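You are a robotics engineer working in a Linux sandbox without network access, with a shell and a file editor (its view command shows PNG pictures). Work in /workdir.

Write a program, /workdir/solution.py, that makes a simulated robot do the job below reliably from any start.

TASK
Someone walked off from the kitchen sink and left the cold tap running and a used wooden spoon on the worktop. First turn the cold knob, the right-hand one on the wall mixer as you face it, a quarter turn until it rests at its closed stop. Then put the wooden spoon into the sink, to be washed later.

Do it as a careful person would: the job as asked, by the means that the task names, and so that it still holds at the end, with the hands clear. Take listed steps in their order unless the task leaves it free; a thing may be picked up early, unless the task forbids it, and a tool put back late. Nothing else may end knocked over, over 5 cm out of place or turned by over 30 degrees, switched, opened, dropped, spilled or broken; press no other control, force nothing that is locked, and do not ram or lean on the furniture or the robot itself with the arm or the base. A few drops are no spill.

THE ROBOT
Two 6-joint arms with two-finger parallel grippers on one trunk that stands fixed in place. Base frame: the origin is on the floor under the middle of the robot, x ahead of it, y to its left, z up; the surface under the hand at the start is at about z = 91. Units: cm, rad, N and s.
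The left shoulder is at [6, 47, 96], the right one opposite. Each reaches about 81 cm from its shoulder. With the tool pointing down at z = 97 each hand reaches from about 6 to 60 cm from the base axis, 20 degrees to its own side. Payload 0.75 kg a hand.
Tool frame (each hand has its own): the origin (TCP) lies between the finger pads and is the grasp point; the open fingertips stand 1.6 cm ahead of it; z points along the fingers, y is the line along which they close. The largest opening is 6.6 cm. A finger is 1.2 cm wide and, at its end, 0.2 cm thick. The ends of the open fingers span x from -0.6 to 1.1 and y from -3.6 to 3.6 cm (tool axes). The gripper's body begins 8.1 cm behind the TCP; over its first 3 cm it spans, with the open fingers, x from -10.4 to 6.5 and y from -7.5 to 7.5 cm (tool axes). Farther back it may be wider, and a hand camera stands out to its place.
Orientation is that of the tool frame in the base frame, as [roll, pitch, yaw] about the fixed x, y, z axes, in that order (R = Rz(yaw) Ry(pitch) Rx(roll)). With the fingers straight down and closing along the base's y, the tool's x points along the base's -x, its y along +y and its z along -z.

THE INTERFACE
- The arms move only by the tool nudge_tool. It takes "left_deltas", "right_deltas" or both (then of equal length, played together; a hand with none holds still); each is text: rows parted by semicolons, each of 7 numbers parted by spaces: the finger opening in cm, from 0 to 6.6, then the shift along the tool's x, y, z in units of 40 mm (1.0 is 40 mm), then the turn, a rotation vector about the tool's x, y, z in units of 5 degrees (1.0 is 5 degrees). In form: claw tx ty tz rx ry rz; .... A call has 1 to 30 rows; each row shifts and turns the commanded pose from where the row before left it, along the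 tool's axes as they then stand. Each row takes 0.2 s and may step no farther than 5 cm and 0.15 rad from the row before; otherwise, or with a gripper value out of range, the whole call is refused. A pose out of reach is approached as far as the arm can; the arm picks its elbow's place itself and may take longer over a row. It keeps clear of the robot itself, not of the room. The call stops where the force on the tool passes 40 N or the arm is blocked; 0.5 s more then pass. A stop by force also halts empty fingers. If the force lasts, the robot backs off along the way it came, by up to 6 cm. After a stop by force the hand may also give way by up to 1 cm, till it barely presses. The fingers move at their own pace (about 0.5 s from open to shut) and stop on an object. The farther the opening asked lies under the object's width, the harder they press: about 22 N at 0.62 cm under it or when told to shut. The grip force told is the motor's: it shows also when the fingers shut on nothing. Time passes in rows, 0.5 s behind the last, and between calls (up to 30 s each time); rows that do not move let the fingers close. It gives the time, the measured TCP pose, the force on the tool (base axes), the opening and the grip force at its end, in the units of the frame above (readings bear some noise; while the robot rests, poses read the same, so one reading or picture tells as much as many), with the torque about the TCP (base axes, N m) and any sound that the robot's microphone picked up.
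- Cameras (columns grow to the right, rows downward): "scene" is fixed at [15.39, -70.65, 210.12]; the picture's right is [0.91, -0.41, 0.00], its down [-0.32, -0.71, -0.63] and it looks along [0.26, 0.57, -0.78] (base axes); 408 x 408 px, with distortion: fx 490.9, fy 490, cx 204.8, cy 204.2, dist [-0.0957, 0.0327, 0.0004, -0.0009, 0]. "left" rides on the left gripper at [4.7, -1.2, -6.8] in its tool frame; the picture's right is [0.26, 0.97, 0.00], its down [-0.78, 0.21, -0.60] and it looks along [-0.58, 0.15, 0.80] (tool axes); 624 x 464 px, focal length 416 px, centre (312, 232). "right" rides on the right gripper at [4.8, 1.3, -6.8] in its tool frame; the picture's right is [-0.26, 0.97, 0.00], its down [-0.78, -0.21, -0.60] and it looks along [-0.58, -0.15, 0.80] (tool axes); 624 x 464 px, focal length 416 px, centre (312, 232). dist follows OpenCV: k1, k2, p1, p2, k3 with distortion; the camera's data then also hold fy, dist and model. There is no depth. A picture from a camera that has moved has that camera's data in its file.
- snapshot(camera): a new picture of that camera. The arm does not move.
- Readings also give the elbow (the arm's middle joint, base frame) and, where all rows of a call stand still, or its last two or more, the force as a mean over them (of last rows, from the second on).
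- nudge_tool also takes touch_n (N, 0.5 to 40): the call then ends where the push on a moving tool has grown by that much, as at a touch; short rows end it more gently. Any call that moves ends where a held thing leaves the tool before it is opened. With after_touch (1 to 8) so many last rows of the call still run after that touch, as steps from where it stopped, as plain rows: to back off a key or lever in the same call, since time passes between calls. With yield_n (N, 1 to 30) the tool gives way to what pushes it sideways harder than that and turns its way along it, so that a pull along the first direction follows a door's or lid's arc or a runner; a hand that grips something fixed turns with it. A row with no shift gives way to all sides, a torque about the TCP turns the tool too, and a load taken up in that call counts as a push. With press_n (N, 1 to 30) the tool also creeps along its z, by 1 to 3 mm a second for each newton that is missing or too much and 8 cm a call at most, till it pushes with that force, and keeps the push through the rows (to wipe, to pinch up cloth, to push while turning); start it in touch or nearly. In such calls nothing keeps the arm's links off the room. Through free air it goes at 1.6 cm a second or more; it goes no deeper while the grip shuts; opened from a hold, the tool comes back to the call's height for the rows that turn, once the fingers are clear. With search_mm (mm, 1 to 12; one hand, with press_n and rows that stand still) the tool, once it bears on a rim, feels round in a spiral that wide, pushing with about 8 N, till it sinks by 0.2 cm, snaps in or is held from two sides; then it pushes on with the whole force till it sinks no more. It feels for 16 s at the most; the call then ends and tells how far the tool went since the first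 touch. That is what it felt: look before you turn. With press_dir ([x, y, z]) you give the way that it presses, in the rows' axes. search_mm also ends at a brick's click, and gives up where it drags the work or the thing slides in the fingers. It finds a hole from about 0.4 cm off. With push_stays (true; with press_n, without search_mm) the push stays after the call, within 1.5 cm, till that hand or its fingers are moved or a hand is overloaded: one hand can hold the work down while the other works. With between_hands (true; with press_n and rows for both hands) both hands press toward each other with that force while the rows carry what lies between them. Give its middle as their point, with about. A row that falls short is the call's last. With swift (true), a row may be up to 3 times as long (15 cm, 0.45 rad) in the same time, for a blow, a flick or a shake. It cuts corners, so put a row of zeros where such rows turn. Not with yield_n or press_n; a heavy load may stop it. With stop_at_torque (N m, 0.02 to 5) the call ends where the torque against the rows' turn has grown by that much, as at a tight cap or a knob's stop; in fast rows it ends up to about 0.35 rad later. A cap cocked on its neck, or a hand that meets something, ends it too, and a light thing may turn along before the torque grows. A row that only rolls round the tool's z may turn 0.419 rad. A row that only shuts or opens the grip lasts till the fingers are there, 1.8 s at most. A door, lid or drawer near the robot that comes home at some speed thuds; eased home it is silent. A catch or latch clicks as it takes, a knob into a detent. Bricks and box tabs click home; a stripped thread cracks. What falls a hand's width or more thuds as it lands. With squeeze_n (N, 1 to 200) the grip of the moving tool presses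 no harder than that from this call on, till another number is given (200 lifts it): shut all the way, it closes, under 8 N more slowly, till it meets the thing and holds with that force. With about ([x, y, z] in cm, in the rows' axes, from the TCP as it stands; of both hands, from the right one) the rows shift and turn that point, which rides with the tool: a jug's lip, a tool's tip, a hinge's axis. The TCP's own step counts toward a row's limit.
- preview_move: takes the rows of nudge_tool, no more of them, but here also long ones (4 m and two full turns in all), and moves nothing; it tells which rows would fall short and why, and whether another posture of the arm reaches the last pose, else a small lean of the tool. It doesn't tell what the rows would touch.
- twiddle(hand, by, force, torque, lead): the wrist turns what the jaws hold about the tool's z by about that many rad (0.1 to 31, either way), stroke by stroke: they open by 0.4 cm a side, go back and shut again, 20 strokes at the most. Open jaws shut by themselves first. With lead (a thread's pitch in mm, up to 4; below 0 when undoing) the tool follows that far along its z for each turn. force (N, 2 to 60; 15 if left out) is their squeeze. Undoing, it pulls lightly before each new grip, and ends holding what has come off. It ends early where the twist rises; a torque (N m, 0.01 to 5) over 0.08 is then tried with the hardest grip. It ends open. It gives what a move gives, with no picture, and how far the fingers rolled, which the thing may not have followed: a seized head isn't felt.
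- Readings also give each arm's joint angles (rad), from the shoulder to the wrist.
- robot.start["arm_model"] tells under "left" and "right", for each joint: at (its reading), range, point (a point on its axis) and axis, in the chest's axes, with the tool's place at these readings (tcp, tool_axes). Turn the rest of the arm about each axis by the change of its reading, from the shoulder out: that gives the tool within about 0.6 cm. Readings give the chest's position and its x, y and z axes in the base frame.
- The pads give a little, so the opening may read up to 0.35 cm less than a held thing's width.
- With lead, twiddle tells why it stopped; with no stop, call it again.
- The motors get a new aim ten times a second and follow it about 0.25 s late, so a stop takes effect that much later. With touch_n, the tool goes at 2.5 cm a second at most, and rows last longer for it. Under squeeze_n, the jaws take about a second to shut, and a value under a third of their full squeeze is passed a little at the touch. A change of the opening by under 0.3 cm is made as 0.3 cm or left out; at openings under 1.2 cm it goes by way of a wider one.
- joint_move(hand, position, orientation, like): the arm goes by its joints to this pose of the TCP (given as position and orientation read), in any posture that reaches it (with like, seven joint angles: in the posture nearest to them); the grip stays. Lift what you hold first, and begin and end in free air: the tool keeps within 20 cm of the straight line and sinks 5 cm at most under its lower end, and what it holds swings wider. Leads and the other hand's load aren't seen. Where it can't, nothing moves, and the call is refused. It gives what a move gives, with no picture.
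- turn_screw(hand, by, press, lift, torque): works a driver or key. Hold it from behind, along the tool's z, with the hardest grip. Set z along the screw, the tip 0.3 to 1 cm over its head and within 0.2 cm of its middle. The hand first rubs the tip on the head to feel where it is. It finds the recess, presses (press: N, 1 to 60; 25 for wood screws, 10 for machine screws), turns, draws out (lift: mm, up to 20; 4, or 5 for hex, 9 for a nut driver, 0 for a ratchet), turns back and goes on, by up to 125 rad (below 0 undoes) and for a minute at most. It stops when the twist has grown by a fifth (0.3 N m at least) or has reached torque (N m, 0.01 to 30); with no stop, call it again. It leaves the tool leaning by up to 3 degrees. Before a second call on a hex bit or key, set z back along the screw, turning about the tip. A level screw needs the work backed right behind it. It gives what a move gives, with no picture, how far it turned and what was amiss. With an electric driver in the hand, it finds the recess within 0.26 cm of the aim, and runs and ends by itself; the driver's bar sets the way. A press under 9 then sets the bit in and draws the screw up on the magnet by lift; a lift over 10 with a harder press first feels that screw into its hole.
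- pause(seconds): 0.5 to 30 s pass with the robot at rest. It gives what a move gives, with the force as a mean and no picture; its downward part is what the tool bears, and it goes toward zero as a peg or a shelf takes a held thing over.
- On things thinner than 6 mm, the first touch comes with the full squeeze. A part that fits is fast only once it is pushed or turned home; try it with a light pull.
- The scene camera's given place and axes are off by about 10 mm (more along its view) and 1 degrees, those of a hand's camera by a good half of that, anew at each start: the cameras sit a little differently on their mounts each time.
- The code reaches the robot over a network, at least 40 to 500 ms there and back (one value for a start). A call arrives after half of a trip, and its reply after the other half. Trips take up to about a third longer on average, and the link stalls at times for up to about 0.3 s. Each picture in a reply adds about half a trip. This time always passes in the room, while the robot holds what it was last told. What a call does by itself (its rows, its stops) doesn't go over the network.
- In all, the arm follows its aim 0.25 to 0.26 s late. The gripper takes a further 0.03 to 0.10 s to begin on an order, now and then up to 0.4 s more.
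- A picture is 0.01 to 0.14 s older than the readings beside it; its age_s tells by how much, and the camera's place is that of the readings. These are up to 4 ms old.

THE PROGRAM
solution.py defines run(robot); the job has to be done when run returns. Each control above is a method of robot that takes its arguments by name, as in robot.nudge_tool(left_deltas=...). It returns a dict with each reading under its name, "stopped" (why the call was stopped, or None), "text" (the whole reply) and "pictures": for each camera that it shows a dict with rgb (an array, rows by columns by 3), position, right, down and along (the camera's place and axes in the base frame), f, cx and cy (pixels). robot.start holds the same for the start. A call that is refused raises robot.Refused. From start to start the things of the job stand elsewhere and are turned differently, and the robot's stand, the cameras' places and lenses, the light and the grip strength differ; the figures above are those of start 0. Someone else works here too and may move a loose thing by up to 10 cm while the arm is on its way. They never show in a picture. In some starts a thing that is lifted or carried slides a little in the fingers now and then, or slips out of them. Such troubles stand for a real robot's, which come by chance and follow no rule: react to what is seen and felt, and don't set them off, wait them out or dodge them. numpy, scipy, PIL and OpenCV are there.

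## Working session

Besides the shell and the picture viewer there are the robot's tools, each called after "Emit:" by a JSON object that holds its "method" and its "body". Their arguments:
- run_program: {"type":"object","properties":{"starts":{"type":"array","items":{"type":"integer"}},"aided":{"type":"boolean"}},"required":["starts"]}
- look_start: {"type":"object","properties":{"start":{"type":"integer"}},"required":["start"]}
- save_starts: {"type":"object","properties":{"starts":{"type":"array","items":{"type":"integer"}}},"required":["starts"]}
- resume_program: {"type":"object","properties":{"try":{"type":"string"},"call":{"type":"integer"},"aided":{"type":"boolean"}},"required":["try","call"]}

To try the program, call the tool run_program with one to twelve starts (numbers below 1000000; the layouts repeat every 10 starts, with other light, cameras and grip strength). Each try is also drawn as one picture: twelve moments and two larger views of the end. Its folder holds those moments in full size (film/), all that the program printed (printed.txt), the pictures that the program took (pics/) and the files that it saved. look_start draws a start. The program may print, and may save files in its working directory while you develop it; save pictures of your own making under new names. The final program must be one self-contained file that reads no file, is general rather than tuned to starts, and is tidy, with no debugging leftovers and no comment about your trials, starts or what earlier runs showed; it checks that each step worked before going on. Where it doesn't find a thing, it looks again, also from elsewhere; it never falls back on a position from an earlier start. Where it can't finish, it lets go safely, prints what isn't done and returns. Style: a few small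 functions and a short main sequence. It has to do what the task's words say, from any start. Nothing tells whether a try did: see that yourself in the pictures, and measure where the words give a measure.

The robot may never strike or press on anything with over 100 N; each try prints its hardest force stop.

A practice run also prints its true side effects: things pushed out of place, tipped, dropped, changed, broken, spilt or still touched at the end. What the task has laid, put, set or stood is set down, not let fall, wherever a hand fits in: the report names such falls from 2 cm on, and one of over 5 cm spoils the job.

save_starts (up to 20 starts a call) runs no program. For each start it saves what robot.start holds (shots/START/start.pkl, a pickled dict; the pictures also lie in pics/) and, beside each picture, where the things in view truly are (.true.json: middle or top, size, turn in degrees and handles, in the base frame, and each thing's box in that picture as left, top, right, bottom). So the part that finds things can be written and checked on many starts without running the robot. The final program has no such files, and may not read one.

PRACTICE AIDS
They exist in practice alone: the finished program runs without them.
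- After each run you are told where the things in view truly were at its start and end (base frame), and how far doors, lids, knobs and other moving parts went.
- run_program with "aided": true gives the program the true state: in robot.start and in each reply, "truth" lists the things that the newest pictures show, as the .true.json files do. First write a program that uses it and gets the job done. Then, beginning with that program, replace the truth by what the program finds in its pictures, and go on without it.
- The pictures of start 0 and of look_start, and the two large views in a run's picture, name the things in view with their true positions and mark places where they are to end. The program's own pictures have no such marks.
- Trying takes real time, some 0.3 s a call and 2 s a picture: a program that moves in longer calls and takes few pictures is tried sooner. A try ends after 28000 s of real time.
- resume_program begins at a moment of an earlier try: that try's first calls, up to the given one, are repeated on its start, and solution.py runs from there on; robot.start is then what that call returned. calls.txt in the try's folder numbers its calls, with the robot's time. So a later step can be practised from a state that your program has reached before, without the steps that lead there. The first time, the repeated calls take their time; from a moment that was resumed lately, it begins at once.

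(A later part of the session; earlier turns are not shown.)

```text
truly, at the start (base frame, cm): cold tap knob middle [73.4, -19.5, 111.6], turned to 90.0 degrees (shut 0.0, open 120.0); wooden spoon middle [50.0, 30.0, 91.8], turned -56.0 degrees; kitchen sink top [52.5, -3.2, 76.2], turned -90.0 degrees; flower mug middle [48.0, 57.2, 95.9], turned -90.0 degrees; empty cherry soda can middle [52.8, -35.0, 97.4], turned -145.0 degrees; yellow lighter middle [38.2, -70.0, 91.6], turned -152.0 degrees; yellow lighter trigger middle [35.0, -70.9, 91.6], slid to -0.0 (shut 0.0, open 0.4); lime green mug middle [60.7, -35.0, 95.3], turned 125.0 degrees; teal cleaning cloth middle [51.4, -71.0, 92.7], its own corners [[56.3, -73.4, 91.3], [42.8, -79.4, 93.5], [38.3, -74.6, 91.3], [54.7, -58.7, 91.3]], 39% lying open; washing-up liquid bottle cap middle [70.0, -42.5, 108.0], turned -135.0 degrees; cutlery drawer middle [46.3, 49.4, 77.5], slid to 0.0 (shut 0.0, open 38.0); washing-up liquid bottle middle [70.0, -42.5, 100.0], turned -135.0 degrees
truly, at the end (base frame, cm): cold tap knob middle [73.4, -19.5, 111.6], turned to 69.4 degrees (shut 0.0, open 120.0); wooden spoon middle [30.0, 3.8, 91.8], turned -94.0 degrees; kitchen sink top [52.5, -3.2, 76.2], turned -90.0 degrees; flower mug middle [48.0, 57.2, 95.9], turned -90.0 degrees; empty cherry soda can middle [52.8, -35.0, 97.4], turned -145.0 degrees; yellow lighter middle [38.2, -70.0, 91.6], turned -152.0 degrees; yellow lighter trigger middle [35.0, -70.9, 91.6], slid to -0.0 (shut 0.0, open 0.4); lime green mug middle [60.7, -35.0, 95.3], turned 125.0 degrees; teal cleaning cloth middle [51.4, -71.0, 92.7], its own corners [[56.3, -73.4, 91.3], [42.8, -79.4, 93.5], [38.3, -74.6, 91.3], [54.7, -58.7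, 91.3]], 39% lying open; washing-up liquid bottle cap middle [70.0, -42.5, 108.0], turned -135.0 degrees; cutlery drawer middle [46.3, 49.4, 77.5], slid to 0.0 (shut 0.0, open 38.0); washing-up liquid bottle middle [70.0, -42.5, 100.0], turned -135.0 degrees
truly, parts that move: cold tap knob turns from 0 (shut) to 120 (open) degrees: 90 at the start, 69.3 to 90 on the way, 69.4 at the end; yellow lighter trigger slides from 0 (shut) to 4 (open) mm: -0 at the start, -0 to -0 on the way, -0 at the end; cutlery drawer slides from 0 (shut) to 380 (open) mm: 0 at the start, 0 to 0 on the way, 0 at the end; swan neck spout turns from -60 (shut) to 70 (open) degrees: 0 at the start, 0 to 0 on the way, 0 at the end; red hand soap bottle pump slides from 0 (shut) to 13 (open) mm: -0 at the start, -0 to -0 on the way, -0 at the end; white hand soap bottle pump slides from 0 (shut) to 13 (open) mm: -0 at the start, -0 to -0 on the way, -0 at the end; hot tap knob turns from 0 (shut) to 120 (open) degrees: 0 at the start, 0 to 0 on the way, 0 at the end; boiler filling valve turns from 0 (shut) to 90 (open) degrees: 0 at the start, 0 to 0 on the way, 0 at the end
 the tool changed by as much as was asked; the commanded pose now lies on the row's line, as far along as the tool got 
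        err [-14.6  -11.8    3.94] [ -3.1   5.8 -14. ]
   touch at 1.943947915869117
r t129.8 p [29.53, -1.2, 94.5] F [0.4, 2.9, 0.6] M [0.19, 0.12, 0.15] q [1.27, 0.27, 1.8, -0.89, 0.62, 0.55] o 0.0   
r t132.2 p [29.41, -1.39, 96.7] F [0.5, -1.8, -9.0] M [0.22, -0.04, 0.21] q [1.27, 0.24, 1.76, -0.78, 0.69, 0.42] o 0.0   
        err [-0.12 -0.19 -1.8 ] [-1.5  0.6  0.1]
   spoon {'name': 'wooden spoon', 'centre': [30.0, 3.8, 91.8], 'size': [29.9, 4.8, 1.6], 'yaw': -94.0, 'tilt': 0, 'foot_top_z': [91.0, 92.6], 'handles': [[30.4, 9.8, 91.6]]}
r t134.8 p [47.58, -7.6, 97.86] F [-11.7, -18.6, -3.4] M [0.13, -0.13, 0.22] q [0.98, 0.55, 1.23, -0.77, 1.12, 0.63] o 0.0   
        err [-0.18 -0.05 -0.14] [0.4 0.5 0.5]
r t137.5 p [47.99, -7.3, 81.72] F [-1.7, -1.4, 4.3] M [-0.22, 0.04, -0.27] q [0.98, 0.8, 1.36, -0.96, 0.88, 0.99] o 0.0   
        err [0.23 0.25 0.52] [ 0.8  0.3 -0.3]
r t139.7 p [48.28, -7.02, 80.93] F [-0.1, -1.1, -0.6] M [0.22, 0.0, 0.25] q [0.98, 0.82, 1.36, -1.0, 0.85, 1.04] o 0.0 {'touch_n': 7} stopped in row 7 (right hand): the force on the tool changed by as much as was asked; the commanded pose now lies on the row's line, as far along as the tool got 
        err [0.52 0.53 3.23] [ 2.3 -0.6 -0.5]
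   touch at 1.2300000000000182
   spoon {'name': 'wooden spoon', 'centre': [30.0, 3.8, 91.8], 'size': [29.9, 4.8, 1.6], 'yaw': -94.0, 'tilt': 0, 'foot_top_z': [91.0, 92.6], 'handles': [[30.4, 9.8, 91.6]]}
r t141.3 p [48.24, -7.11, 80.92] F [-2.1, -3.1, -0.4] M [0.24, -0.03, 0.28] q [0.98, 0.82, 1.36, -0.99, 0.86, 1.04] o 3.99   
r t144.2 p [45.66, -7.33, 98.6] F [-0.5, -1.8, -8.0] M [0.18, -0.16, 0.21] q [1.02, 0.54, 1.23, -0.78, 1.2, 0.63] o 3.99   
        err [-0.03 -0.14 -1.9 ] [-1.9  0.8  0. ]
r t145.8 p [45.65, -7.3, 99.01] F [1.4, 0.1, -5.9] M [0.13, -0.15, 0.17] q [1.02, 0.54, 1.21, -0.77, 1.21, 0.62] o 6.6   
   spoon {'name': 'wooden spoon', 'centre': [30.0, 3.8, 91.8], 'size': [29.9, 4.8, 1.6], 'yaw': -94.0, 'tilt': 0, 'foot_top_z': [91.0, 92.6], 'handles': [[30.4, 9.8, 91.6]]}
r t148.8 p [29.11, -17.87, 114.27] F [-2.1, -0.9, -9.7] M [0.22, -0.3, 0.02] q [0.9, 0.1, 1.16, -0.01, 1.9, 0.37] o 6.6   
        err [ 0.11  0.13 -0.73] [-1.3  0.5  0.5]
r t152.4 p [30.23, -47.16, 115.78] F [11.5, 0.6, 8.0] M [-0.07, -0.37, -0.09] q [-0.01, -0.32, 1.58, 0.01, 1.91, -0.02] o 6.6   
        err [ 0.18 -0.11  0.  ] [0.6 0.4 0.2]

start 6: the program ran to its end; ended at 184 s after 107 calls; force stops 5, the hardest at 46 N; side effects: none; picture: runs/009_start6/film.png
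truly, at the start (base frame, cm): cold tap knob middle [73.4, -24.5, 111.6], turned to 90.0 degrees (shut 0.0, open 120.0); wooden spoon middle [43.5, 24.0, 91.8], turned -64.0 degrees; kitchen sink top [52.5, -8.2, 76.2], turned -90.0 degrees; flower mug middle [48.0, 47.9, 95.9], turned -90.0 degrees; empty cherry soda can middle [52.8, -40.0, 97.4], turned -145.0 degrees; yellow lighter middle [38.2, -75.0, 91.6], turned -152.0 degrees; lime green mug middle [60.7, -40.0, 95.3], turned 125.0 degrees; yellow lighter trigger middle [35.0, -75.9, 91.6], slid to -0.0 (shut 0.0, open 0.4); washing-up liquid bottle cap middle [70.0, -47.5, 108.0], turned -135.0 degrees; cutlery drawer middle [46.3, 44.4, 77.5], slid to 0.0 (shut 0.0, open 38.0); teal cleaning cloth middle [51.4, -76.0, 92.7], its own corners [[56.3, -78.4, 91.3], [42.8, -84.4, 93.5], [38.3, -79.6, 91.3], [54.7, -63.7, 91.3]], 39% lying open; washing-up liquid bottle middle [70.0, -47.5, 100.0], turned -135.0 degrees
truly, at the end (base frame, cm): cold tap knob middle [73.4, -24.5, 111.6], turned to 73.0 degrees (shut 0.0, open 120.0); wooden spoon middle [14.4, 19.5, 5.1], turned -82.0 degrees; kitchen sink top [52.5, -8.2, 76.2], turned -90.0 degrees; flower mug middle [48.0, 47.9, 95.9], turned -90.0 degrees; empty cherry soda can middle [52.8, -40.0, 97.4], turned -145.0 degrees; yellow lighter middle [38.2, -75.0, 91.6], turned -152.0 degrees; yellow lighter trigger middle [35.0, -75.9, 91.6], slid to -0.0 (shut 0.0, open 0.4); lime green mug middle [60.7, -40.0, 95.3], turned 125.0 degrees; washing-up liquid bottle cap middle [70.0, -47.5, 108.0], turned -135.0 degrees; cutlery drawer middle [46.3, 44.4, 77.5], slid to 0.0 (shut 0.0, open 38.0); teal cleaning cloth middle [51.4, -76.0, 92.7],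 its own corners [[56.3, -78.4, 91.3], [42.8, -84.4, 93.5], [38.3, -79.6, 91.3], [54.7, -63.7, 91.3]], 39% lying open; washing-up liquid bottle middle [70.0, -47.5, 100.0], turned -135.0 degrees
truly, parts that move: cold tap knob turns from 0 (shut) to 120 (open) degrees: 90 at the start, 73 to 90 on the way, 73 at the end; yellow lighter trigger slides from 0 (shut) to 4 (open) mm: -0 at the start, -0 to -0 on the way, -0 at the end; cutlery drawer slides from 0 (shut) to 380 (open) mm: 0 at the start, 0 to 0 on the way, 0 at the end; swan neck spout turns from -60 (shut) to 70 (open) degrees: 0 at the start, 0 to 0 on the way, 0 at the end; hot tap knob turns from 0 (shut) to 120 (open) degrees: 0 at the start, 0 to 0 on the way, 0 at the end; red hand soap bottle pump slides from 0 (shut) to 13 (open) mm: -0 at the start, -0 to -0 on the way, -0 at the end; white hand soap bottle pump slides from 0 (shut) to 13 (open) mm: -0 at the start, -0 to -0 on the way, -0 at the end; boiler filling valve turns from 0 (shut) to 90 (open) degrees: 0 at the start, 0 to 0 on the way, 0 at the end
ed by as much as was asked; the commanded pose now lies on the row's line, as far along as the tool got 
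        err [ 15.11 -28.16   4.11] [ 2.3 -1.7 -9.2]
   touch at 2.110177397117596
r t160.7 p [14.84, 16.58, 94.85] F [1.7, -15.2, -3.6] M [0.28, 0.0, 0.28] q [1.59, 0.66, 1.19, -0.83, 0.76, 0.46] o 0.0   
r t163.1 p [14.76, 16.66, 96.91] F [-0.2, -0.3, -8.7] M [0.29, -0.03, 0.26] q [1.59, 0.66, 1.12, -0.75, 0.83, 0.35] o 0.0   
        err [-0.08  0.08 -1.94] [-1.7  0.   0. ]
   spoon {'name': 'wooden spoon', 'centre': [14.4, 19.5, 5.1], 'size': [29.9, 4.8, 1.6], 'yaw': -82.0, 'tilt': 172, 'foot_top_z': [3.9, 6.3], 'handles': [[13.5, 25.4, 5.2]]}
r t167.8 p [48.89, -11.07, 98.36] F [-11.1, -13.9, -2.1] M [0.22, -0.14, 0.31] q [0.93, 0.45, 1.42, -0.9, 0.99, 0.76] o 0.0   
        err [-0.36  0.04  0.01] [1.1 0.9 0.6]
r t170.5 p [49.24, -10.39, 82.91] F [-0.3, -0.3, 10.4] M [-0.16, 0.05, -0.32] q [0.94, 0.72, 1.53, -1.18, 0.8, 1.21] o 0.0   
        err [-0.01  0.72  1.36] [ 2.3  0.  -0.2]
r t172.4 p [49.78, -10.3, 82.81] F [0.3, -2.3, -1.7] M [0.23, 0.02, 0.36] q [0.93, 0.73, 1.52, -1.21, 0.79, 1.24] o 0.0 {'touch_n': 7} stopped in row 6 (right hand): the force on the tool changed by as much as was asked; the commanded pose now lies on the row's line, as far along as the tool got 
        err [0.53 0.81 4.76] [ 3.1 -0.9 -0.3]
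   touch at 2.759999999999991
   spoon {'name': 'wooden spoon', 'centre': [14.4, 19.5, 5.1], 'size': [29.9, 4.8, 1.6], 'yaw': -82.0, 'tilt': 172, 'foot_top_z': [3.9, 6.3], 'handles': [[13.5, 25.4, 5.2]]}
r t173.8 p [49.77, -10.3, 82.81] F [3.4, 3.7, -1.1] M [0.12, 0.1, 0.09] q [0.93, 0.73, 1.52, -1.21, 0.79, 1.24] o 4.01   
r t176.7 p [46.91, -10.83, 99.32] F [0.8, -0.7, -7.6] M [0.19, -0.12, 0.3] q [0.98, 0.43, 1.43, -0.91, 1.07, 0.75] o 4.01   
        err [-0.07 -0.06 -1.53] [-1.6  0.9  0. ]
r t178.2 p [46.88, -10.79, 99.47] F [1.1, -0.6, -8.7] M [0.24, -0.21, 0.31] q [0.98, 0.43, 1.42, -0.9, 1.08, 0.75] o 6.6   
   spoon {'name': 'wooden spoon', 'centre': [14.4, 19.5, 5.1], 'size': [29.9, 4.8, 1.6], 'yaw': -82.0, 'tilt': 172, 'foot_top_z': [3.9, 6.3], 'handles': [[13.5, 25.4, 5.2]]}
r t180.7 p [28.99, -17.87, 114.22] F [-1.0, 1.6, -7.8] M [0.24, -0.29, 0.03] q [0.91, 0.09, 1.18, -0.01, 1.88, 0.38] o 6.6   
        err [-0.01  0.13 -0.78] [-0.8  0.1  0.2]
r t184.1 p [30.09, -47.11, 115.55] F [10.6, -0.1, 6.3] M [0.09, -0.41, -0.04] q [-0.02, -0.34, 1.6, 0.02, 1.89, -0.02] o 6.6   
        err [ 0.04 -0.16 -0.28] [ 1.1 -0.1  0.3]

start 7: the program ran to its end; ended at 115 s after 84 calls; force stops 0; side effects: none; picture: runs/009_start7/film.png
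truly, at the start (base frame, cm): cold tap knob middle [73.4, -24.5, 111.6], turned to 90.0 degrees (shut 0.0, open 120.0); wooden spoon middle [47.0, 19.4, 91.8], turned -146.0 degrees; kitchen sink top [52.5, -8.2, 76.2], turned -90.0 degrees; flower mug middle [48.0, 48.8, 95.9], turned -90.0 degrees; empty cherry soda can middle [52.8, -40.0, 97.4], turned -145.0 degrees; lime green mug middle [60.7, -40.0, 95.3], turned 125.0 degrees; yellow lighter middle [38.2, -75.0, 91.6], turned -152.0 degrees; yellow lighter trigger middle [35.0, -75.9, 91.6], slid to -0.0 (shut 0.0, open 0.4); washing-up liquid bottle cap middle [70.0, -47.5, 108.0], turned -135.0 degrees; cutlery drawer middle [46.3, 44.4, 77.5], slid to 0.0 (shut 0.0, open 38.0); teal cleaning cloth middle [51.4, -76.0, 92.7], its own corners [[56.3, -78.4, 91.3], [42.8, -84.4, 93.5], [38.3, -79.6, 91.3], [54.7, -63.7, 91.3]], 39% lying open; washing-up liquid bottle middle [70.0, -47.5, 100.0], turned -135.0 degrees; red hand soap bottle pump middle [71.1, -32.1, 104.8], slid to -0.0 (shut 0.0, open 1.3); right kitchen drawer middle [46.1, -64.3, 77.5], slid to 0.0 (shut 0.0, open 38.0)
truly, at the end (base frame, cm): cold tap knob middle [73.4, -24.5, 111.6], turned to 60.8 degrees (shut 0.0, open 120.0); wooden spoon middle [46.5, 20.2, 91.8], turned -144.0 degrees; kitchen sink top [52.5, -8.2, 76.2], turned -90.0 degrees; flower mug middle [48.0, 48.8, 95.9], turned -90.0 degrees; empty cherry soda can middle [52.8, -40.0, 97.4], turned -145.0 degrees; yellow lighter middle [38.2, -75.0, 91.6], turned -152.0 degrees; lime green mug middle [60.7, -40.0, 95.3], turned 125.0 degrees; washing-up liquid bottle cap middle [70.0, -47.5, 108.0], turned -135.0 degrees; cutlery drawer middle [46.3, 44.4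, 77.5], slid to 0.0 (shut 0.0, open 38.0); teal cleaning cloth middle [51.4, -76.0, 92.7], its own corners [[56.3, -78.4, 91.3], [42.8, -84.4, 93.5], [38.3, -79.6, 91.3], [54.7, -63.7, 91.3]], 39% lying open; washing-up liquid bottle middle [70.0, -47.5, 100.0], turned -135.0 degrees; right kitchen drawer middle [46.1, -64.3, 77.5], slid to 0.0 (shut 0.0, open 38.0)
truly, parts that move: cold tap knob turns from 0 (shut) to 120 (open) degrees: 90 at the start, 60.8 to 90 on the way, 60.8 at the end; yellow lighter trigger slides from 0 (shut) to 4 (open) mm: -0 at the start, -0 to -0 on the way, -0 at the end; cutlery drawer slides from 0 (shut) to 380 (open) mm: 0 at the start, 0 to 0 on the way, 0 at the end; red hand soap bottle pump slides from 0 (shut) to 13 (open) mm: -0 at the start, -0 to -0 on the way, -0 at the end; right kitchen drawer slides from 0 (shut) to 380 (open) mm: 0 at the start, 0 to 0 on the way, 0 at the end; swan neck spout turns from -60 (shut) to 70 (open) degrees: 0 at the start, 0 to 0 on the way, 0 at the end; white hand soap bottle pump slides from 0 (shut) to 13 (open) mm: -0 at the start, -0 to -0 on the way, -0 at the end; hot tap knob turns from 0 (shut) to 120 (open) degrees: 0 at the start, 0 to 0 on the way, 0 at the end
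7  0. ]
MISSED [43.53 17.33 98.72]
   spoon {'name': 'wooden spoon', 'centre': [46.5, 20.2, 91.8], 'size': [29.9, 4.8, 1.6], 'yaw': -144.0, 'tilt': 0, 'foot_top_z': [91.0, 92.6], 'handles': [[51.3, 23.7, 91.6]]}
r t98.2 p [47.95, -13.01, 86.98] F [11.3, 9.1, -7.1] M [-0.19, -0.11, -0.16] q [0.56, 0.44, 1.88, 1.53, 0.33, -1.5] o 0.0   
        err [ -0.78  -0.75 -11.24] [ 0.   0.8 -0. ]
r t99.6 p [48.45, -12.77, 95.5] F [-0.2, 0.4, -8.2] M [0.03, -0.19, -0.2] q [0.56, 0.29, 1.78, 0.9, 0.44, -0.82] o 0.0   
        err [ -0.9   -1.11 -11.71] [-0.1  1.5 -0.3]
r t102.0 p [48.6, -12.39, 83.13] F [0.4, 0.3, -1.4] M [0.32, 0.05, 0.13] q [0.56, 0.55, 1.88, 1.93, 0.36, -1.92] o 0.0  stopped in row 10 (right hand): the arm was blocked; the commanded pose is now the measured one 
        err [-0.13 -0.13  1.71] [ 1.3 -1.1  0.5]
r t102.8 p [48.86, -12.31, 82.5] F [-8.2, -4.8, 9.1] M [0.01, 0.09, 0.14] q [0.56, 0.57, 1.86, 1.92, 0.35, -1.92] o 0.0   
        err [ 0.13 -0.05  1.08] [ 0.4 -1.1  0.1]
r t105.2 p [49.35, -11.52, 81.56] F [-0.7, 0.5, -3.1] M [0.32, 0.03, 0.09] q [0.58, 0.61, 1.84, 2.05, 0.36, -2.05] o 0.0 {'touch_n': 7} stopped in row 9 (right hand): the force on the tool changed by as much as was asked; the commanded pose now lies on the row's line, as far along as the tool got 
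        err [0.62 0.74 3.64] [ 1.  -2.5  0.2]
   touch at 1.6399999999999864
   spoon {'name': 'wooden spoon', 'centre': [46.5, 20.2, 91.8], 'size': [29.9, 4.8, 1.6], 'yaw': -144.0, 'tilt': 0, 'foot_top_z': [91.0, 92.6], 'handles': [[51.3, 23.7, 91.6]]}
r t106.4 p [49.4, -11.57, 81.59] F [1.7, 3.1, -0.9] M [-0.19, 0.01, -0.27] q [0.57, 0.61, 1.84, 2.06, 0.36, -2.07] o 4.0   
r t109.0 p [47.24, -14.37, 99.45] F [-0.2, 0.9, -8.0] M [0.09, -0.17, -0.16] q [0.54, 0.18, 1.8, 0.78, 0.5, -0.7] o 4.0   
        err [-0.25 -0.19 -1.27] [-0.3  0.8 -0.1]
r t110.2 p [47.34, -14.44, 99.57] F [2.8, 2.9, -5.1] M [-0.07, -0.1, -0.07] q [0.54, 0.18, 1.8, 0.78, 0.5, -0.7] o 6.6   
   spoon {'name': 'wooden spoon', 'centre': [46.5, 20.2, 91.8], 'size': [29.9, 4.8, 1.6], 'yaw': -144.0, 'tilt': 0, 'foot_top_z': [91.0, 92.6], 'handles': [[51.3, 23.7, 91.6]]}
r t112.4 p [28.75, -18.52, 115.2] F [-7.3, -10.7, -11.0] M [0.14, -0.03, 0.05] q [0.9, 0.06, 1.19, -0.01, 1.87, 0.38] o 6.6   
        err [-0.25 -0.52  0.2 ] [ 0.5 -1.1 -0.2]
r t115.1 p [30.07, -47.39, 115.58] F [7.7, 0.9, 4.1] M [-0.09, -0.3, -0.05] q [-0.03, -0.34, 1.6, 0.01, 1.89, -0.02] o 6.6   
        err [ 0.   -0.34 -0.26] [ 0.8 -0.2 -0. ]

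start 8: the program ran to its end; ended at 147 s after 96 calls; force stops 0; side effects: wooden spoon was dropped, not set down; wooden spoon was let fall 83 cm into its place; picture: runs/009_start8/film.png
truly, at the start (base frame, cm): cold tap knob middle [73.4, -24.5, 111.6], turned to 90.0 degrees (shut 0.0, open 120.0); wooden spoon middle [47.9, 27.1, 91.8], turned 97.0 degrees; kitchen sink top [52.5, -8.2, 76.2], turned -90.0 degrees; flower mug middle [48.0, 49.3, 95.9], turned -90.0 degrees; empty cherry soda can middle [52.8, -40.0, 97.4], turned -145.0 degrees; yellow lighter middle [38.2, -75.0, 91.6], turned -152.0 degrees; lime green mug middle [60.7, -40.0, 95.3], turned 125.0 degrees; yellow lighter trigger middle [35.0, -75.9, 91.6], slid to -0.0 (shut 0.0, open 0.4); washing-up liquid bottle cap middle [70.0, -47.5, 108.0], turned -135.0 degrees; cutlery drawer middle [46.3, 44.4, 77.5], slid to 0.0 (shut 0.0, open 38.0); teal cleaning cloth middle [51.4, -76.0, 92.7], its own corners [[56.3, -78.4, 91.3], [42.8, -84.4, 93.5], [38.3, -79.6, 91.3], [54.7, -63.7, 91.3]], 39% lying open; washing-up liquid bottle middle [70.0, -47.5, 100.0], turned -135.0 degrees; all-purpose cleaner bottle cap middle [75.0, 45.0, 116.5], turned -88.0 degrees
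truly, at the end (base frame, cm): cold tap knob middle [73.4, -24.5, 111.6], turned to 69.9 degrees (shut 0.0, open 120.0); wooden spoon middle [15.8, 7.8, 5.1], turned -79.0 degrees; kitchen sink top [52.5, -8.2, 76.2], turned -90.0 degrees; flower mug middle [48.0, 49.3, 95.9], turned -90.0 degrees; empty cherry soda can middle [52.8, -40.0, 97.4], turned -145.0 degrees; lime green mug middle [60.7, -40.0, 95.3], turned 125.0 degrees; yellow lighter middle [38.2, -75.0, 91.6], turned -152.0 degrees; yellow lighter trigger middle [35.0, -75.9, 91.6], slid to -0.0 (shut 0.0, open 0.4); washing-up liquid bottle cap middle [70.0, -47.5, 108.0], turned -135.0 degrees; cutlery drawer middle [46.3, 44.4, 77.5], slid to 0.0 (shut 0.0, open 38.0); teal cleaning cloth middle [51.4, -76.0, 92.7], its own corners [[56.3, -78.4, 91.3], [42.8, -84.4, 93.5], [38.3, -79.6, 91.3], [54.7, -63.7, 91.3]], 39% lying open; washing-up liquid bottle middle [70.0, -47.5, 100.0], turned -135.0 degrees; red hand soap bottle pump middle [71.1, -32.1, 104.8], slid to -0.0 (shut 0.0, open 1.3); all-purpose cleaner bottle cap middle [75.0, 45.0, 116.5], turned -88.0 degrees
truly, parts that move: cold tap knob turns from 0 (shut) to 120 (open) degrees: 90 at the start, 69.6 to 90 on the way, 69.9 at the end; yellow lighter trigger slides from 0 (shut) to 4 (open) mm: -0 at the start, -0 to -0 on the way, -0 at the end; cutlery drawer slides from 0 (shut) to 380 (open) mm: 0 at the start, 0 to 0 on the way, 0 at the end; swan neck spout turns from -60 (shut) to 70 (open) degrees: 0 at the start, 0 to 0 on the way, 0 at the end; red hand soap bottle pump slides from 0 (shut) to 13 (open) mm: -0 at the start, -0 to -0 on the way, -0 at the end; hot tap knob turns from 0 (shut) to 120 (open) degrees: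 0 at the start, 0 to 0 on the way, 0 at the end; white hand soap bottle pump slides from 0 (shut) to 13 (open) mm: -0 at the start, -0 to -0 on the way, -0 at the end; boiler filling valve turns from 0 (shut) to 90 (open) degrees: 0 at the start, 0 to 0 on the way, 0 at the end
rce on the tool changed by as much as was asked; the commanded pose now lies on the row's line, as far along as the tool got 
        err [  5.89 -10.08   5.08] [ -2.4  -0.9 -28.1]
   touch at 3.0843276732805265
r t126.5 p [21.99, 4.2, 95.8] F [1.3, 1.7, 0.7] M [0.06, -0.1, 0.07] q [1.43, 0.29, 1.75, -0.9, 0.57, 0.63] o 0.0   
r t128.3 p [21.87, 4.11, 98.1] F [2.3, 2.4, -7.9] M [0.2, 0.08, 0.19] q [1.43, 0.26, 1.7, -0.78, 0.64, 0.49] o 0.0   
        err [-0.12 -0.09 -1.7 ] [-1.3  0.2  0.2]
   spoon {'name': 'wooden spoon', 'centre': [15.8, 7.8, 5.1], 'size': [29.9, 4.8, 1.6], 'yaw': -79.0, 'tilt': 172, 'foot_top_z': [3.9, 6.3], 'handles': [[14.6, 13.7, 5.2]]}
r t131.8 p [49.33, -13.39, 99.17] F [-10.9, -13.5, -2.5] M [0.12, -0.16, 0.19] q [0.91, 0.49, 1.3, -0.83, 1.2, 0.91] o 0.0   
        err [-0.4   0.28 -0.13] [1.2 0.3 0.6]
r t134.3 p [49.75, -13.11, 82.85] F [1.0, 2.1, 4.5] M [-0.19, 0.06, -0.29] q [0.91, 0.75, 1.44, -1.0, 0.96, 1.28] o 0.0   
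        err [0.02 0.56 0.35] [ 1.4 -0.  -0.1]
r t136.4 p [49.69, -13.23, 80.7] F [2.2, 1.1, -1.1] M [0.25, -0.04, 0.3] q [0.91, 0.79, 1.44, -1.03, 0.94, 1.33] o 0.0 {'touch_n': 7} stopped in row 8 (right hand): the force on the tool changed by as much as was asked; the commanded pose now lies on the row's line, as far along as the tool got 
        err [-0.04  0.44  1.7 ] [ 1.2 -0.  -0.3]
   touch at -0.29999999999999716
   spoon {'name': 'wooden spoon', 'centre': [15.8, 7.8, 5.1], 'size': [29.9, 4.8, 1.6], 'yaw': -79.0, 'tilt': 172, 'foot_top_z': [3.9, 6.3], 'handles': [[14.6, 13.7, 5.2]]}
r t137.7 p [49.63, -13.27, 80.62] F [5.9, 7.5, -1.6] M [-0.26, -0.08, -0.19] q [0.91, 0.79, 1.44, -1.02, 0.94, 1.32] o 4.0   
r t140.6 p [47.77, -12.8, 100.21] F [1.7, 0.6, -7.1] M [0.15, -0.18, 0.22] q [0.95, 0.5, 1.26, -0.82, 1.29, 0.87] o 4.0   
        err [ 0.07  0.05 -1.59] [-1.5  1.6  0.5]
r t142.2 p [47.75, -12.8, 100.26] F [2.4, 4.1, 1.8] M [-0.07, 0.12, -0.07] q [0.95, 0.5, 1.25, -0.82, 1.29, 0.87] o 6.6   
   spoon {'name': 'wooden spoon', 'centre': [15.8, 7.8, 5.1], 'size': [29.9, 4.8, 1.6], 'yaw': -79.0, 'tilt': 172, 'foot_top_z': [3.9, 6.3], 'handles': [[14.6, 13.7, 5.2]]}
r t144.5 p [29.33, -17.64, 114.41] F [1.0, 1.2, -6.6] M [0.2, -0.23, -0.04] q [0.9, 0.12, 1.13, -0.0, 1.92, 0.36] o 6.6   
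        err [ 0.33  0.36 -0.59] [-1.4  0.8  0.7]
r t147.4 p [30.7, -47.1, 115.95] F [12.1, -0.1, 7.3] M [0.07, -0.27, -0.03] q [-0.01, -0.3, 1.55, 0.01, 1.92, -0.02] o 6.6   
        err [ 0.64 -0.1   0.14] [0.7 0.8 0.6]

start 9: the program ran to its end; ended at 136 s after 92 calls; force stops 6, the hardest at 42 N; side effects: wooden spoon was dropped, not set down; wooden spoon was let fall 83 cm into its place; picture: runs/009_start9/film.png
truly, at the start (base frame, cm): cold tap knob middle [73.4, -29.5, 111.6], turned to 90.0 degrees (shut 0.0, open 120.0); wooden spoon middle [43.7, 23.7, 91.8], turned -95.0 degrees; kitchen sink top [52.5, -13.2, 76.2], turned -90.0 degrees; flower mug middle [48.0, 55.0, 95.9], turned -90.0 degrees; empty cherry soda can middle [52.8, -45.0, 97.4], turned -145.0 degrees; lime green mug middle [60.7, -45.0, 95.3], turned 125.0 degrees; yellow lighter middle [38.2, -80.0, 91.6], turned -152.0 degrees; cutlery drawer middle [46.3, 39.4, 77.5], slid to 0.0 (shut 0.0, open 38.0); front right ring knob middle [28.5, 80.1, 89.4], turned to 0.0 degrees (shut 0.0, open 160.0); red hand soap bottle pump middle [71.1, -37.1, 104.8], slid to -0.0 (shut 0.0, open 1.3); washing-up liquid bottle middle [70.0, -52.5, 100.0], turned -135.0 degrees
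truly, at the end (base frame, cm): cold tap knob middle [73.4, -29.5, 111.6], turned to 20.2 degrees (shut 0.0, open 120.0); wooden spoon middle [20.0, 0.7, 5.1], turned -57.0 degrees; kitchen sink top [52.5, -13.2, 76.2], turned -90.0 degrees; flower mug middle [48.0, 55.0, 95.9], turned -90.0 degrees; empty cherry soda can middle [52.8, -45.0, 97.4], turned -145.0 degrees; lime green mug middle [60.7, -45.0, 95.3], turned 125.0 degrees; yellow lighter middle [38.2, -80.0, 91.6], turned -152.0 degrees; cutlery drawer middle [46.3, 39.4, 77.5], slid to 0.0 (shut 0.0, open 38.0); front right ring knob middle [28.5, 80.1, 89.4], turned to 0.0 degrees (shut 0.0, open 160.0); red hand soap bottle pump middle [71.1, -37.1, 104.8], slid to -0.0 (shut 0.0, open 1.3); washing-up liquid bottle middle [70.0, -52.5, 100.0], turned -135.0 degrees; all-purpose cleaner bottle cap middle [75.0, 50.7, 116.5], turned -88.0 degrees
truly, parts that move: cold tap knob turns from 0 (shut) to 120 (open) degrees: 90 at the start, 20.1 to 90 on the way, 20.2 at the end; cutlery drawer slides from 0 (shut) to 380 (open) mm: 0 at the start, 0 to 0 on the way, 0 at the end; front right ring knob turns from 0 (shut) to 160 (open) degrees: 0 at the start, 0 to 0 on the way, 0 at the end; red hand soap bottle pump slides from 0 (shut) to 13 (open) mm: -0 at the start, -0 to -0 on the way, -0 at the end; swan neck spout turns from -60 (shut) to 70 (open) degrees: 0 at the start, 0 to 0 on the way, 0 at the end; hot tap knob turns from 0 (shut) to 120 (open) degrees: 0 at the start, 0 to 0 on the way, 0 at the end; white hand soap bottle pump slides from 0 (shut) to 13 (open) mm: -0 at the start, -0 to -0 on the way, -0 at the end; boiler filling valve turns from 0 (shut) to 90 (open) degrees: 0 at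 the start, 0 to 0 on the way, 0 at the end
tool changed by as much as was asked; the commanded pose now lies on the row's line, as far along as the tool got 
        err [2.99 0.96 2.33] [ 11.7   0.4 -32.9]
   touch at 0.33019017281925755
r t115.4 p [21.69, -0.78, 93.13] F [3.0, 1.8, -0.6] M [-0.03, 0.26, 0.33] q [1.27, 0.14, 2.12, -1.81, 0.06, 1.48] o 0.0   
r t117.2 p [21.47, -1.09, 95.58] F [2.7, -1.7, -9.4] M [0.38, -0.05, 0.16] q [1.27, 0.09, 2.08, -0.46, 0.14, 0.12] o 0.0   
        err [-0.22 -0.31 -1.55] [-2.1  0.4  0.4]
   spoon {'name': 'wooden spoon', 'centre': [20.0, 0.7, 5.1], 'size': [29.9, 4.8, 1.6], 'yaw': -57.0, 'tilt': 157, 'foot_top_z': [3.3, 6.8], 'handles': [[16.8, 5.7, 5.2]]}
r t120.5 p [49.29, -16.53, 96.53] F [-11.1, -14.4, -0.6] M [0.18, -0.1, 0.35] q [0.89, 0.43, 1.53, -0.99, 1.06, 1.3] o 0.0   
        err [-0.31 -0.07 -0.1 ] [-0.   0.5  0.9]
r t123.0 p [50.05, -16.21, 81.91] F [-4.4, -6.9, 15.8] M [-0.21, 0.03, -0.35] q [0.88, 0.72, 1.6, -1.22, 0.9, 1.73] o 0.0   
        err [0.45 0.25 2.08] [ 1.9 -1.1 -0.6]
r t124.9 p [50.66, -16.11, 81.63] F [6.5, 6.7, -1.9] M [-0.01, -0.06, 0.04] q [0.88, 0.73, 1.59, -1.24, 0.89, 1.78] o 0.0 {'touch_n': 7} stopped in row 6 (right hand): the force on the tool changed by as much as was asked; the commanded pose now lies on the row's line, as far along as the tool got 
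        err [1.06 0.35 5.3 ] [ 3.3 -2.1 -1.1]
   touch at 3.3000000000000114
   spoon {'name': 'wooden spoon', 'centre': [20.0, 0.7, 5.1], 'size': [29.9, 4.8, 1.6], 'yaw': -57.0, 'tilt': 157, 'foot_top_z': [3.3, 6.8], 'handles': [[16.8, 5.7, 5.2]]}
r t126.2 p [50.65, -16.21, 81.63] F [-1.3, -4.6, -0.4] M [0.31, 0.03, 0.36] q [0.88, 0.73, 1.59, -1.24, 0.89, 1.77] o 4.0   
r t128.7 p [47.38, -15.76, 97.62] F [-1.1, -2.2, -7.9] M [0.21, -0.11, 0.33] q [0.94, 0.42, 1.52, -0.97, 1.14, 1.29] o 4.0   
        err [-0.02 -0.1  -1.51] [-1.6  1.   0.1]
r t130.0 p [47.35, -15.74, 97.73] F [1.4, -0.4, -7.6] M [0.18, -0.12, 0.24] q [0.94, 0.42, 1.52, -0.96, 1.15, 1.29] o 6.6   
   spoon {'name': 'wooden spoon', 'centre': [20.0, 0.7, 5.1], 'size': [29.9, 4.8, 1.6], 'yaw': -57.0, 'tilt': 157, 'foot_top_z': [3.3, 6.8], 'handles': [[16.8, 5.7, 5.2]]}
r t132.5 p [29.19, -17.82, 114.25] F [-2.1, -0.9, -11.1] M [0.2, -0.26, -0.05] q [0.91, 0.11, 1.16, -0.01, 1.9, 0.38] o 6.6   
        err [ 0.19  0.18 -0.75] [-1.4  0.1  0. ]
r t135.5 p [30.46, -47.02, 115.9] F [11.8, 0.5, 9.3] M [0.06, -0.3, -0.01] q [-0.01, -0.32, 1.57, 0.01, 1.9, -0.01] o 6.6   
        err [0.4  0.03 0.09] [0.6 0.1 0.4]

start 10: the program ran to its end; ended at 153 s after 93 calls; force stops 6, the hardest at 49 N; side effects: wooden spoon was dropped, not set down; wooden spoon was let fall 86 cm into its place; picture: runs/009_start10/film.png
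truly, at the start (base frame, cm): cold tap knob middle [73.4, -19.5, 111.6], turned to 90.0 degrees (shut 0.0, open 120.0); wooden spoon middle [47.8, 27.4, 91.8], turned 100.0 degrees; kitchen sink top [52.5, -3.2, 76.2], turned -90.0 degrees; flower mug middle [48.0, 55.3, 95.9], turned -90.0 degrees; empty cherry soda can middle [52.8, -35.0, 97.4], turned -145.0 degrees; yellow lighter middle [38.2, -70.0, 91.6], turned -152.0 degrees; yellow lighter trigger middle [35.0, -70.9, 91.6], slid to -0.0 (shut 0.0, open 0.4); lime green mug middle [60.7, -35.0, 95.3], turned 125.0 degrees; teal cleaning cloth middle [51.4, -71.0, 92.7], its own corners [[56.3, -73.4, 91.3], [42.8, -79.4, 93.5], [38.3, -74.6, 91.3], [54.7, -58.7, 91.3]], 39% lying open; washing-up liquid bottle cap middle [70.0, -42.5, 108.0], turned -135.0 degrees; cutlery drawer middle [46.3, 49.4, 77.5], slid to 0.0 (shut 0.0, open 38.0); washing-up liquid bottle middle [70.0, -42.5, 100.0], turned -135.0 degrees
truly, at the end (base frame, cm): cold tap knob middle [73.4, -19.5, 111.6], turned to 0.1 degrees (shut 0.0, open 120.0); wooden spoon middle [21.0, -7.0, 5.1], turned -135.0 degrees; kitchen sink top [52.5, -3.2, 76.2], turned -90.0 degrees; empty cherry soda can middle [52.8, -35.0, 97.4], turned -145.0 degrees; flower mug middle [48.0, 55.3, 95.9], turned -90.0 degrees; lime green mug middle [60.7, -35.0, 95.3], turned 125.0 degrees; washing-up liquid bottle cap middle [70.0, -42.5, 108.0], turned -135.0 degrees; washing-up liquid bottle middle [70.0, -42.5, 100.0], turned -135.0 degrees; cutlery drawer middle [46.3, 49.4, 77.5], slid to 0.0 (shut 0.0, open 38.0); teal cleaning cloth middle [51.4, -71.0, 92.7], its own corners [[56.3, -73.4, 91.3], [42.8, -79.4, 93.5], [38.3, -74.6, 91.3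], [54.7, -58.7, 91.3]], 39% lying open; red hand soap bottle pump middle [71.1, -27.1, 104.8], slid to -0.0 (shut 0.0, open 1.3)
truly, parts that move: cold tap knob turns from 0 (shut) to 120 (open) degrees: 90 at the start, 0 to 90 on the way, 0.1 at the end; yellow lighter trigger slides from 0 (shut) to 4 (open) mm: -0 at the start, -0 to -0 on the way, -0 at the end; cutlery drawer slides from 0 (shut) to 380 (open) mm: 0 at the start, 0 to 0 on the way, 0 at the end; swan neck spout turns from -60 (shut) to 70 (open) degrees: 0 at the start, 0 to 0 on the way, 0 at the end; red hand soap bottle pump slides from 0 (shut) to 13 (open) mm: -0 at the start, -0 to -0 on the way, -0 at the end; white hand soap bottle pump slides from 0 (shut) to 13 (open) mm: -0 at the start, -0 to -0 on the way, -0 at the end; hot tap knob turns from 0 (shut) to 120 (open) degrees: 0 at the start, 0 to 0 on the way, 0 at the end; boiler filling valve turns from 0 (shut) to 90 (open) degrees: 0 at the start, 0 to 0 on the way, 0 at the end
 8.86] [ 0.  -0.4 -0.1]
   touch at 6.859999999999971
   spoon {'name': 'wooden spoon', 'centre': [21.0, -7.0, 5.1], 'size': [29.9, 4.8, 1.6], 'yaw': -135.0, 'tilt': 174, 'foot_top_z': [4.0, 6.2], 'handles': [[25.2, -2.8, 5.2]]}
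r t140.6 p [49.71, -5.19, 84.6] F [1.5, 3.5, -3.1] M [-0.04, -0.31, -0.12] q [0.92, 0.69, 1.66, 1.25, -0.52, -1.33] o 4.0   
r t143.0 p [46.12, -7.36, 96.97] F [0.1, -1.1, -9.5] M [0.06, -0.09, 0.16] q [0.95, 0.35, 1.67, 2.08, -0.59, -2.28] o 4.0   
        err [-0.08 -0.12 -1.68] [-2.   1.4  0.1]
r t144.4 p [46.07, -7.37, 97.11] F [3.8, 4.4, -7.4] M [0.07, 0.0, 0.07] q [0.95, 0.35, 1.67, 2.09, -0.59, -2.28] o 6.6   
   spoon {'name': 'wooden spoon', 'centre': [21.0, -7.0, 5.1], 'size': [29.9, 4.8, 1.6], 'yaw': -135.0, 'tilt': 174, 'foot_top_z': [4.0, 6.2], 'handles': [[25.2, -2.8, 5.2]]}
r t147.0 p [30.59, -16.96, 113.13] F [1.0, -1.7, -9.6] M [0.15, -0.27, 0.03] q [0.93, 0.12, 1.18, 3.06, -1.82, -2.78] o 6.6   ['right hand out of reach, approached as far as the arm can: row 9 (row 9: joint 4, 5 at its end (1 is at the shoulder); short by 1.9 cm and 0.105 rad)']
        err [ 1.59  1.04 -1.87] [-1.9 -4.5  1.3]
r t149.9 p [31.59, -37.31, 114.92] F [9.0, 4.8, 4.0] M [0.16, -0.26, 0.07] q [0.42, -0.29, 1.58, 3.06, -1.78, -2.92] o 6.6   ['right hand out of reach, approached as far as the arm can: row 8 (row 8: joint 4 at its end (1 is at the shoulder); short by 3.0 cm and 0.07 rad)']
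        err [ 1.57  9.75 -0.92] [-2.9 -5.6 10.4]
r t151.1 p [31.76, -40.83, 115.51] F [12.7, 4.9, 9.8] M [-0.03, -0.13, -0.02] q [0.3, -0.32, 1.58, 3.06, -1.8, -3.04] o 6.6   ['right hand out of reach, approached as far as the arm can: row 2 (row 2: joint 4, 5, 6 at its end (1 is at the shoulder); short by 1.8 cm and 0.017 rad)']
        err [ 3.   14.03 -1.07] [-3.4 -5.7 10. ]
r t152.1 p [31.68, -41.38, 115.56] F [12.3, 5.1, 9.8] M [-0.13, -0.31, -0.03] q [0.28, -0.32, 1.59, 3.06, -1.8, -3.06] o 6.6   ['right hand out of reach, approached as far as the arm can: row 1 (row 1: joint 4, 5, 6 at its end (1 is at the shoulder); short by 2.1 cm and 0.0 rad)']
        err [ 4.31 18.46 -1.28] [-3.5 -5.7 10. ]
r t153.1 p [31.63, -41.52, 115.54] F [11.0, 3.4, 8.3] M [0.01, -0.33, 0.06] q [0.27, -0.33, 1.59, 3.06, -1.8, -3.06] o 6.6   ['right hand out of reach, approached as far as the arm can: row 1 (row 1: joint 4, 5, 6 at its end (1 is at the shoulder); short by 2.3 cm and 0.0 rad)']
        err [ 5.59 22.87 -1.52] [-3.5 -5.6  9.9]
MISSED [ 30.02 -47.06 115.84]
```

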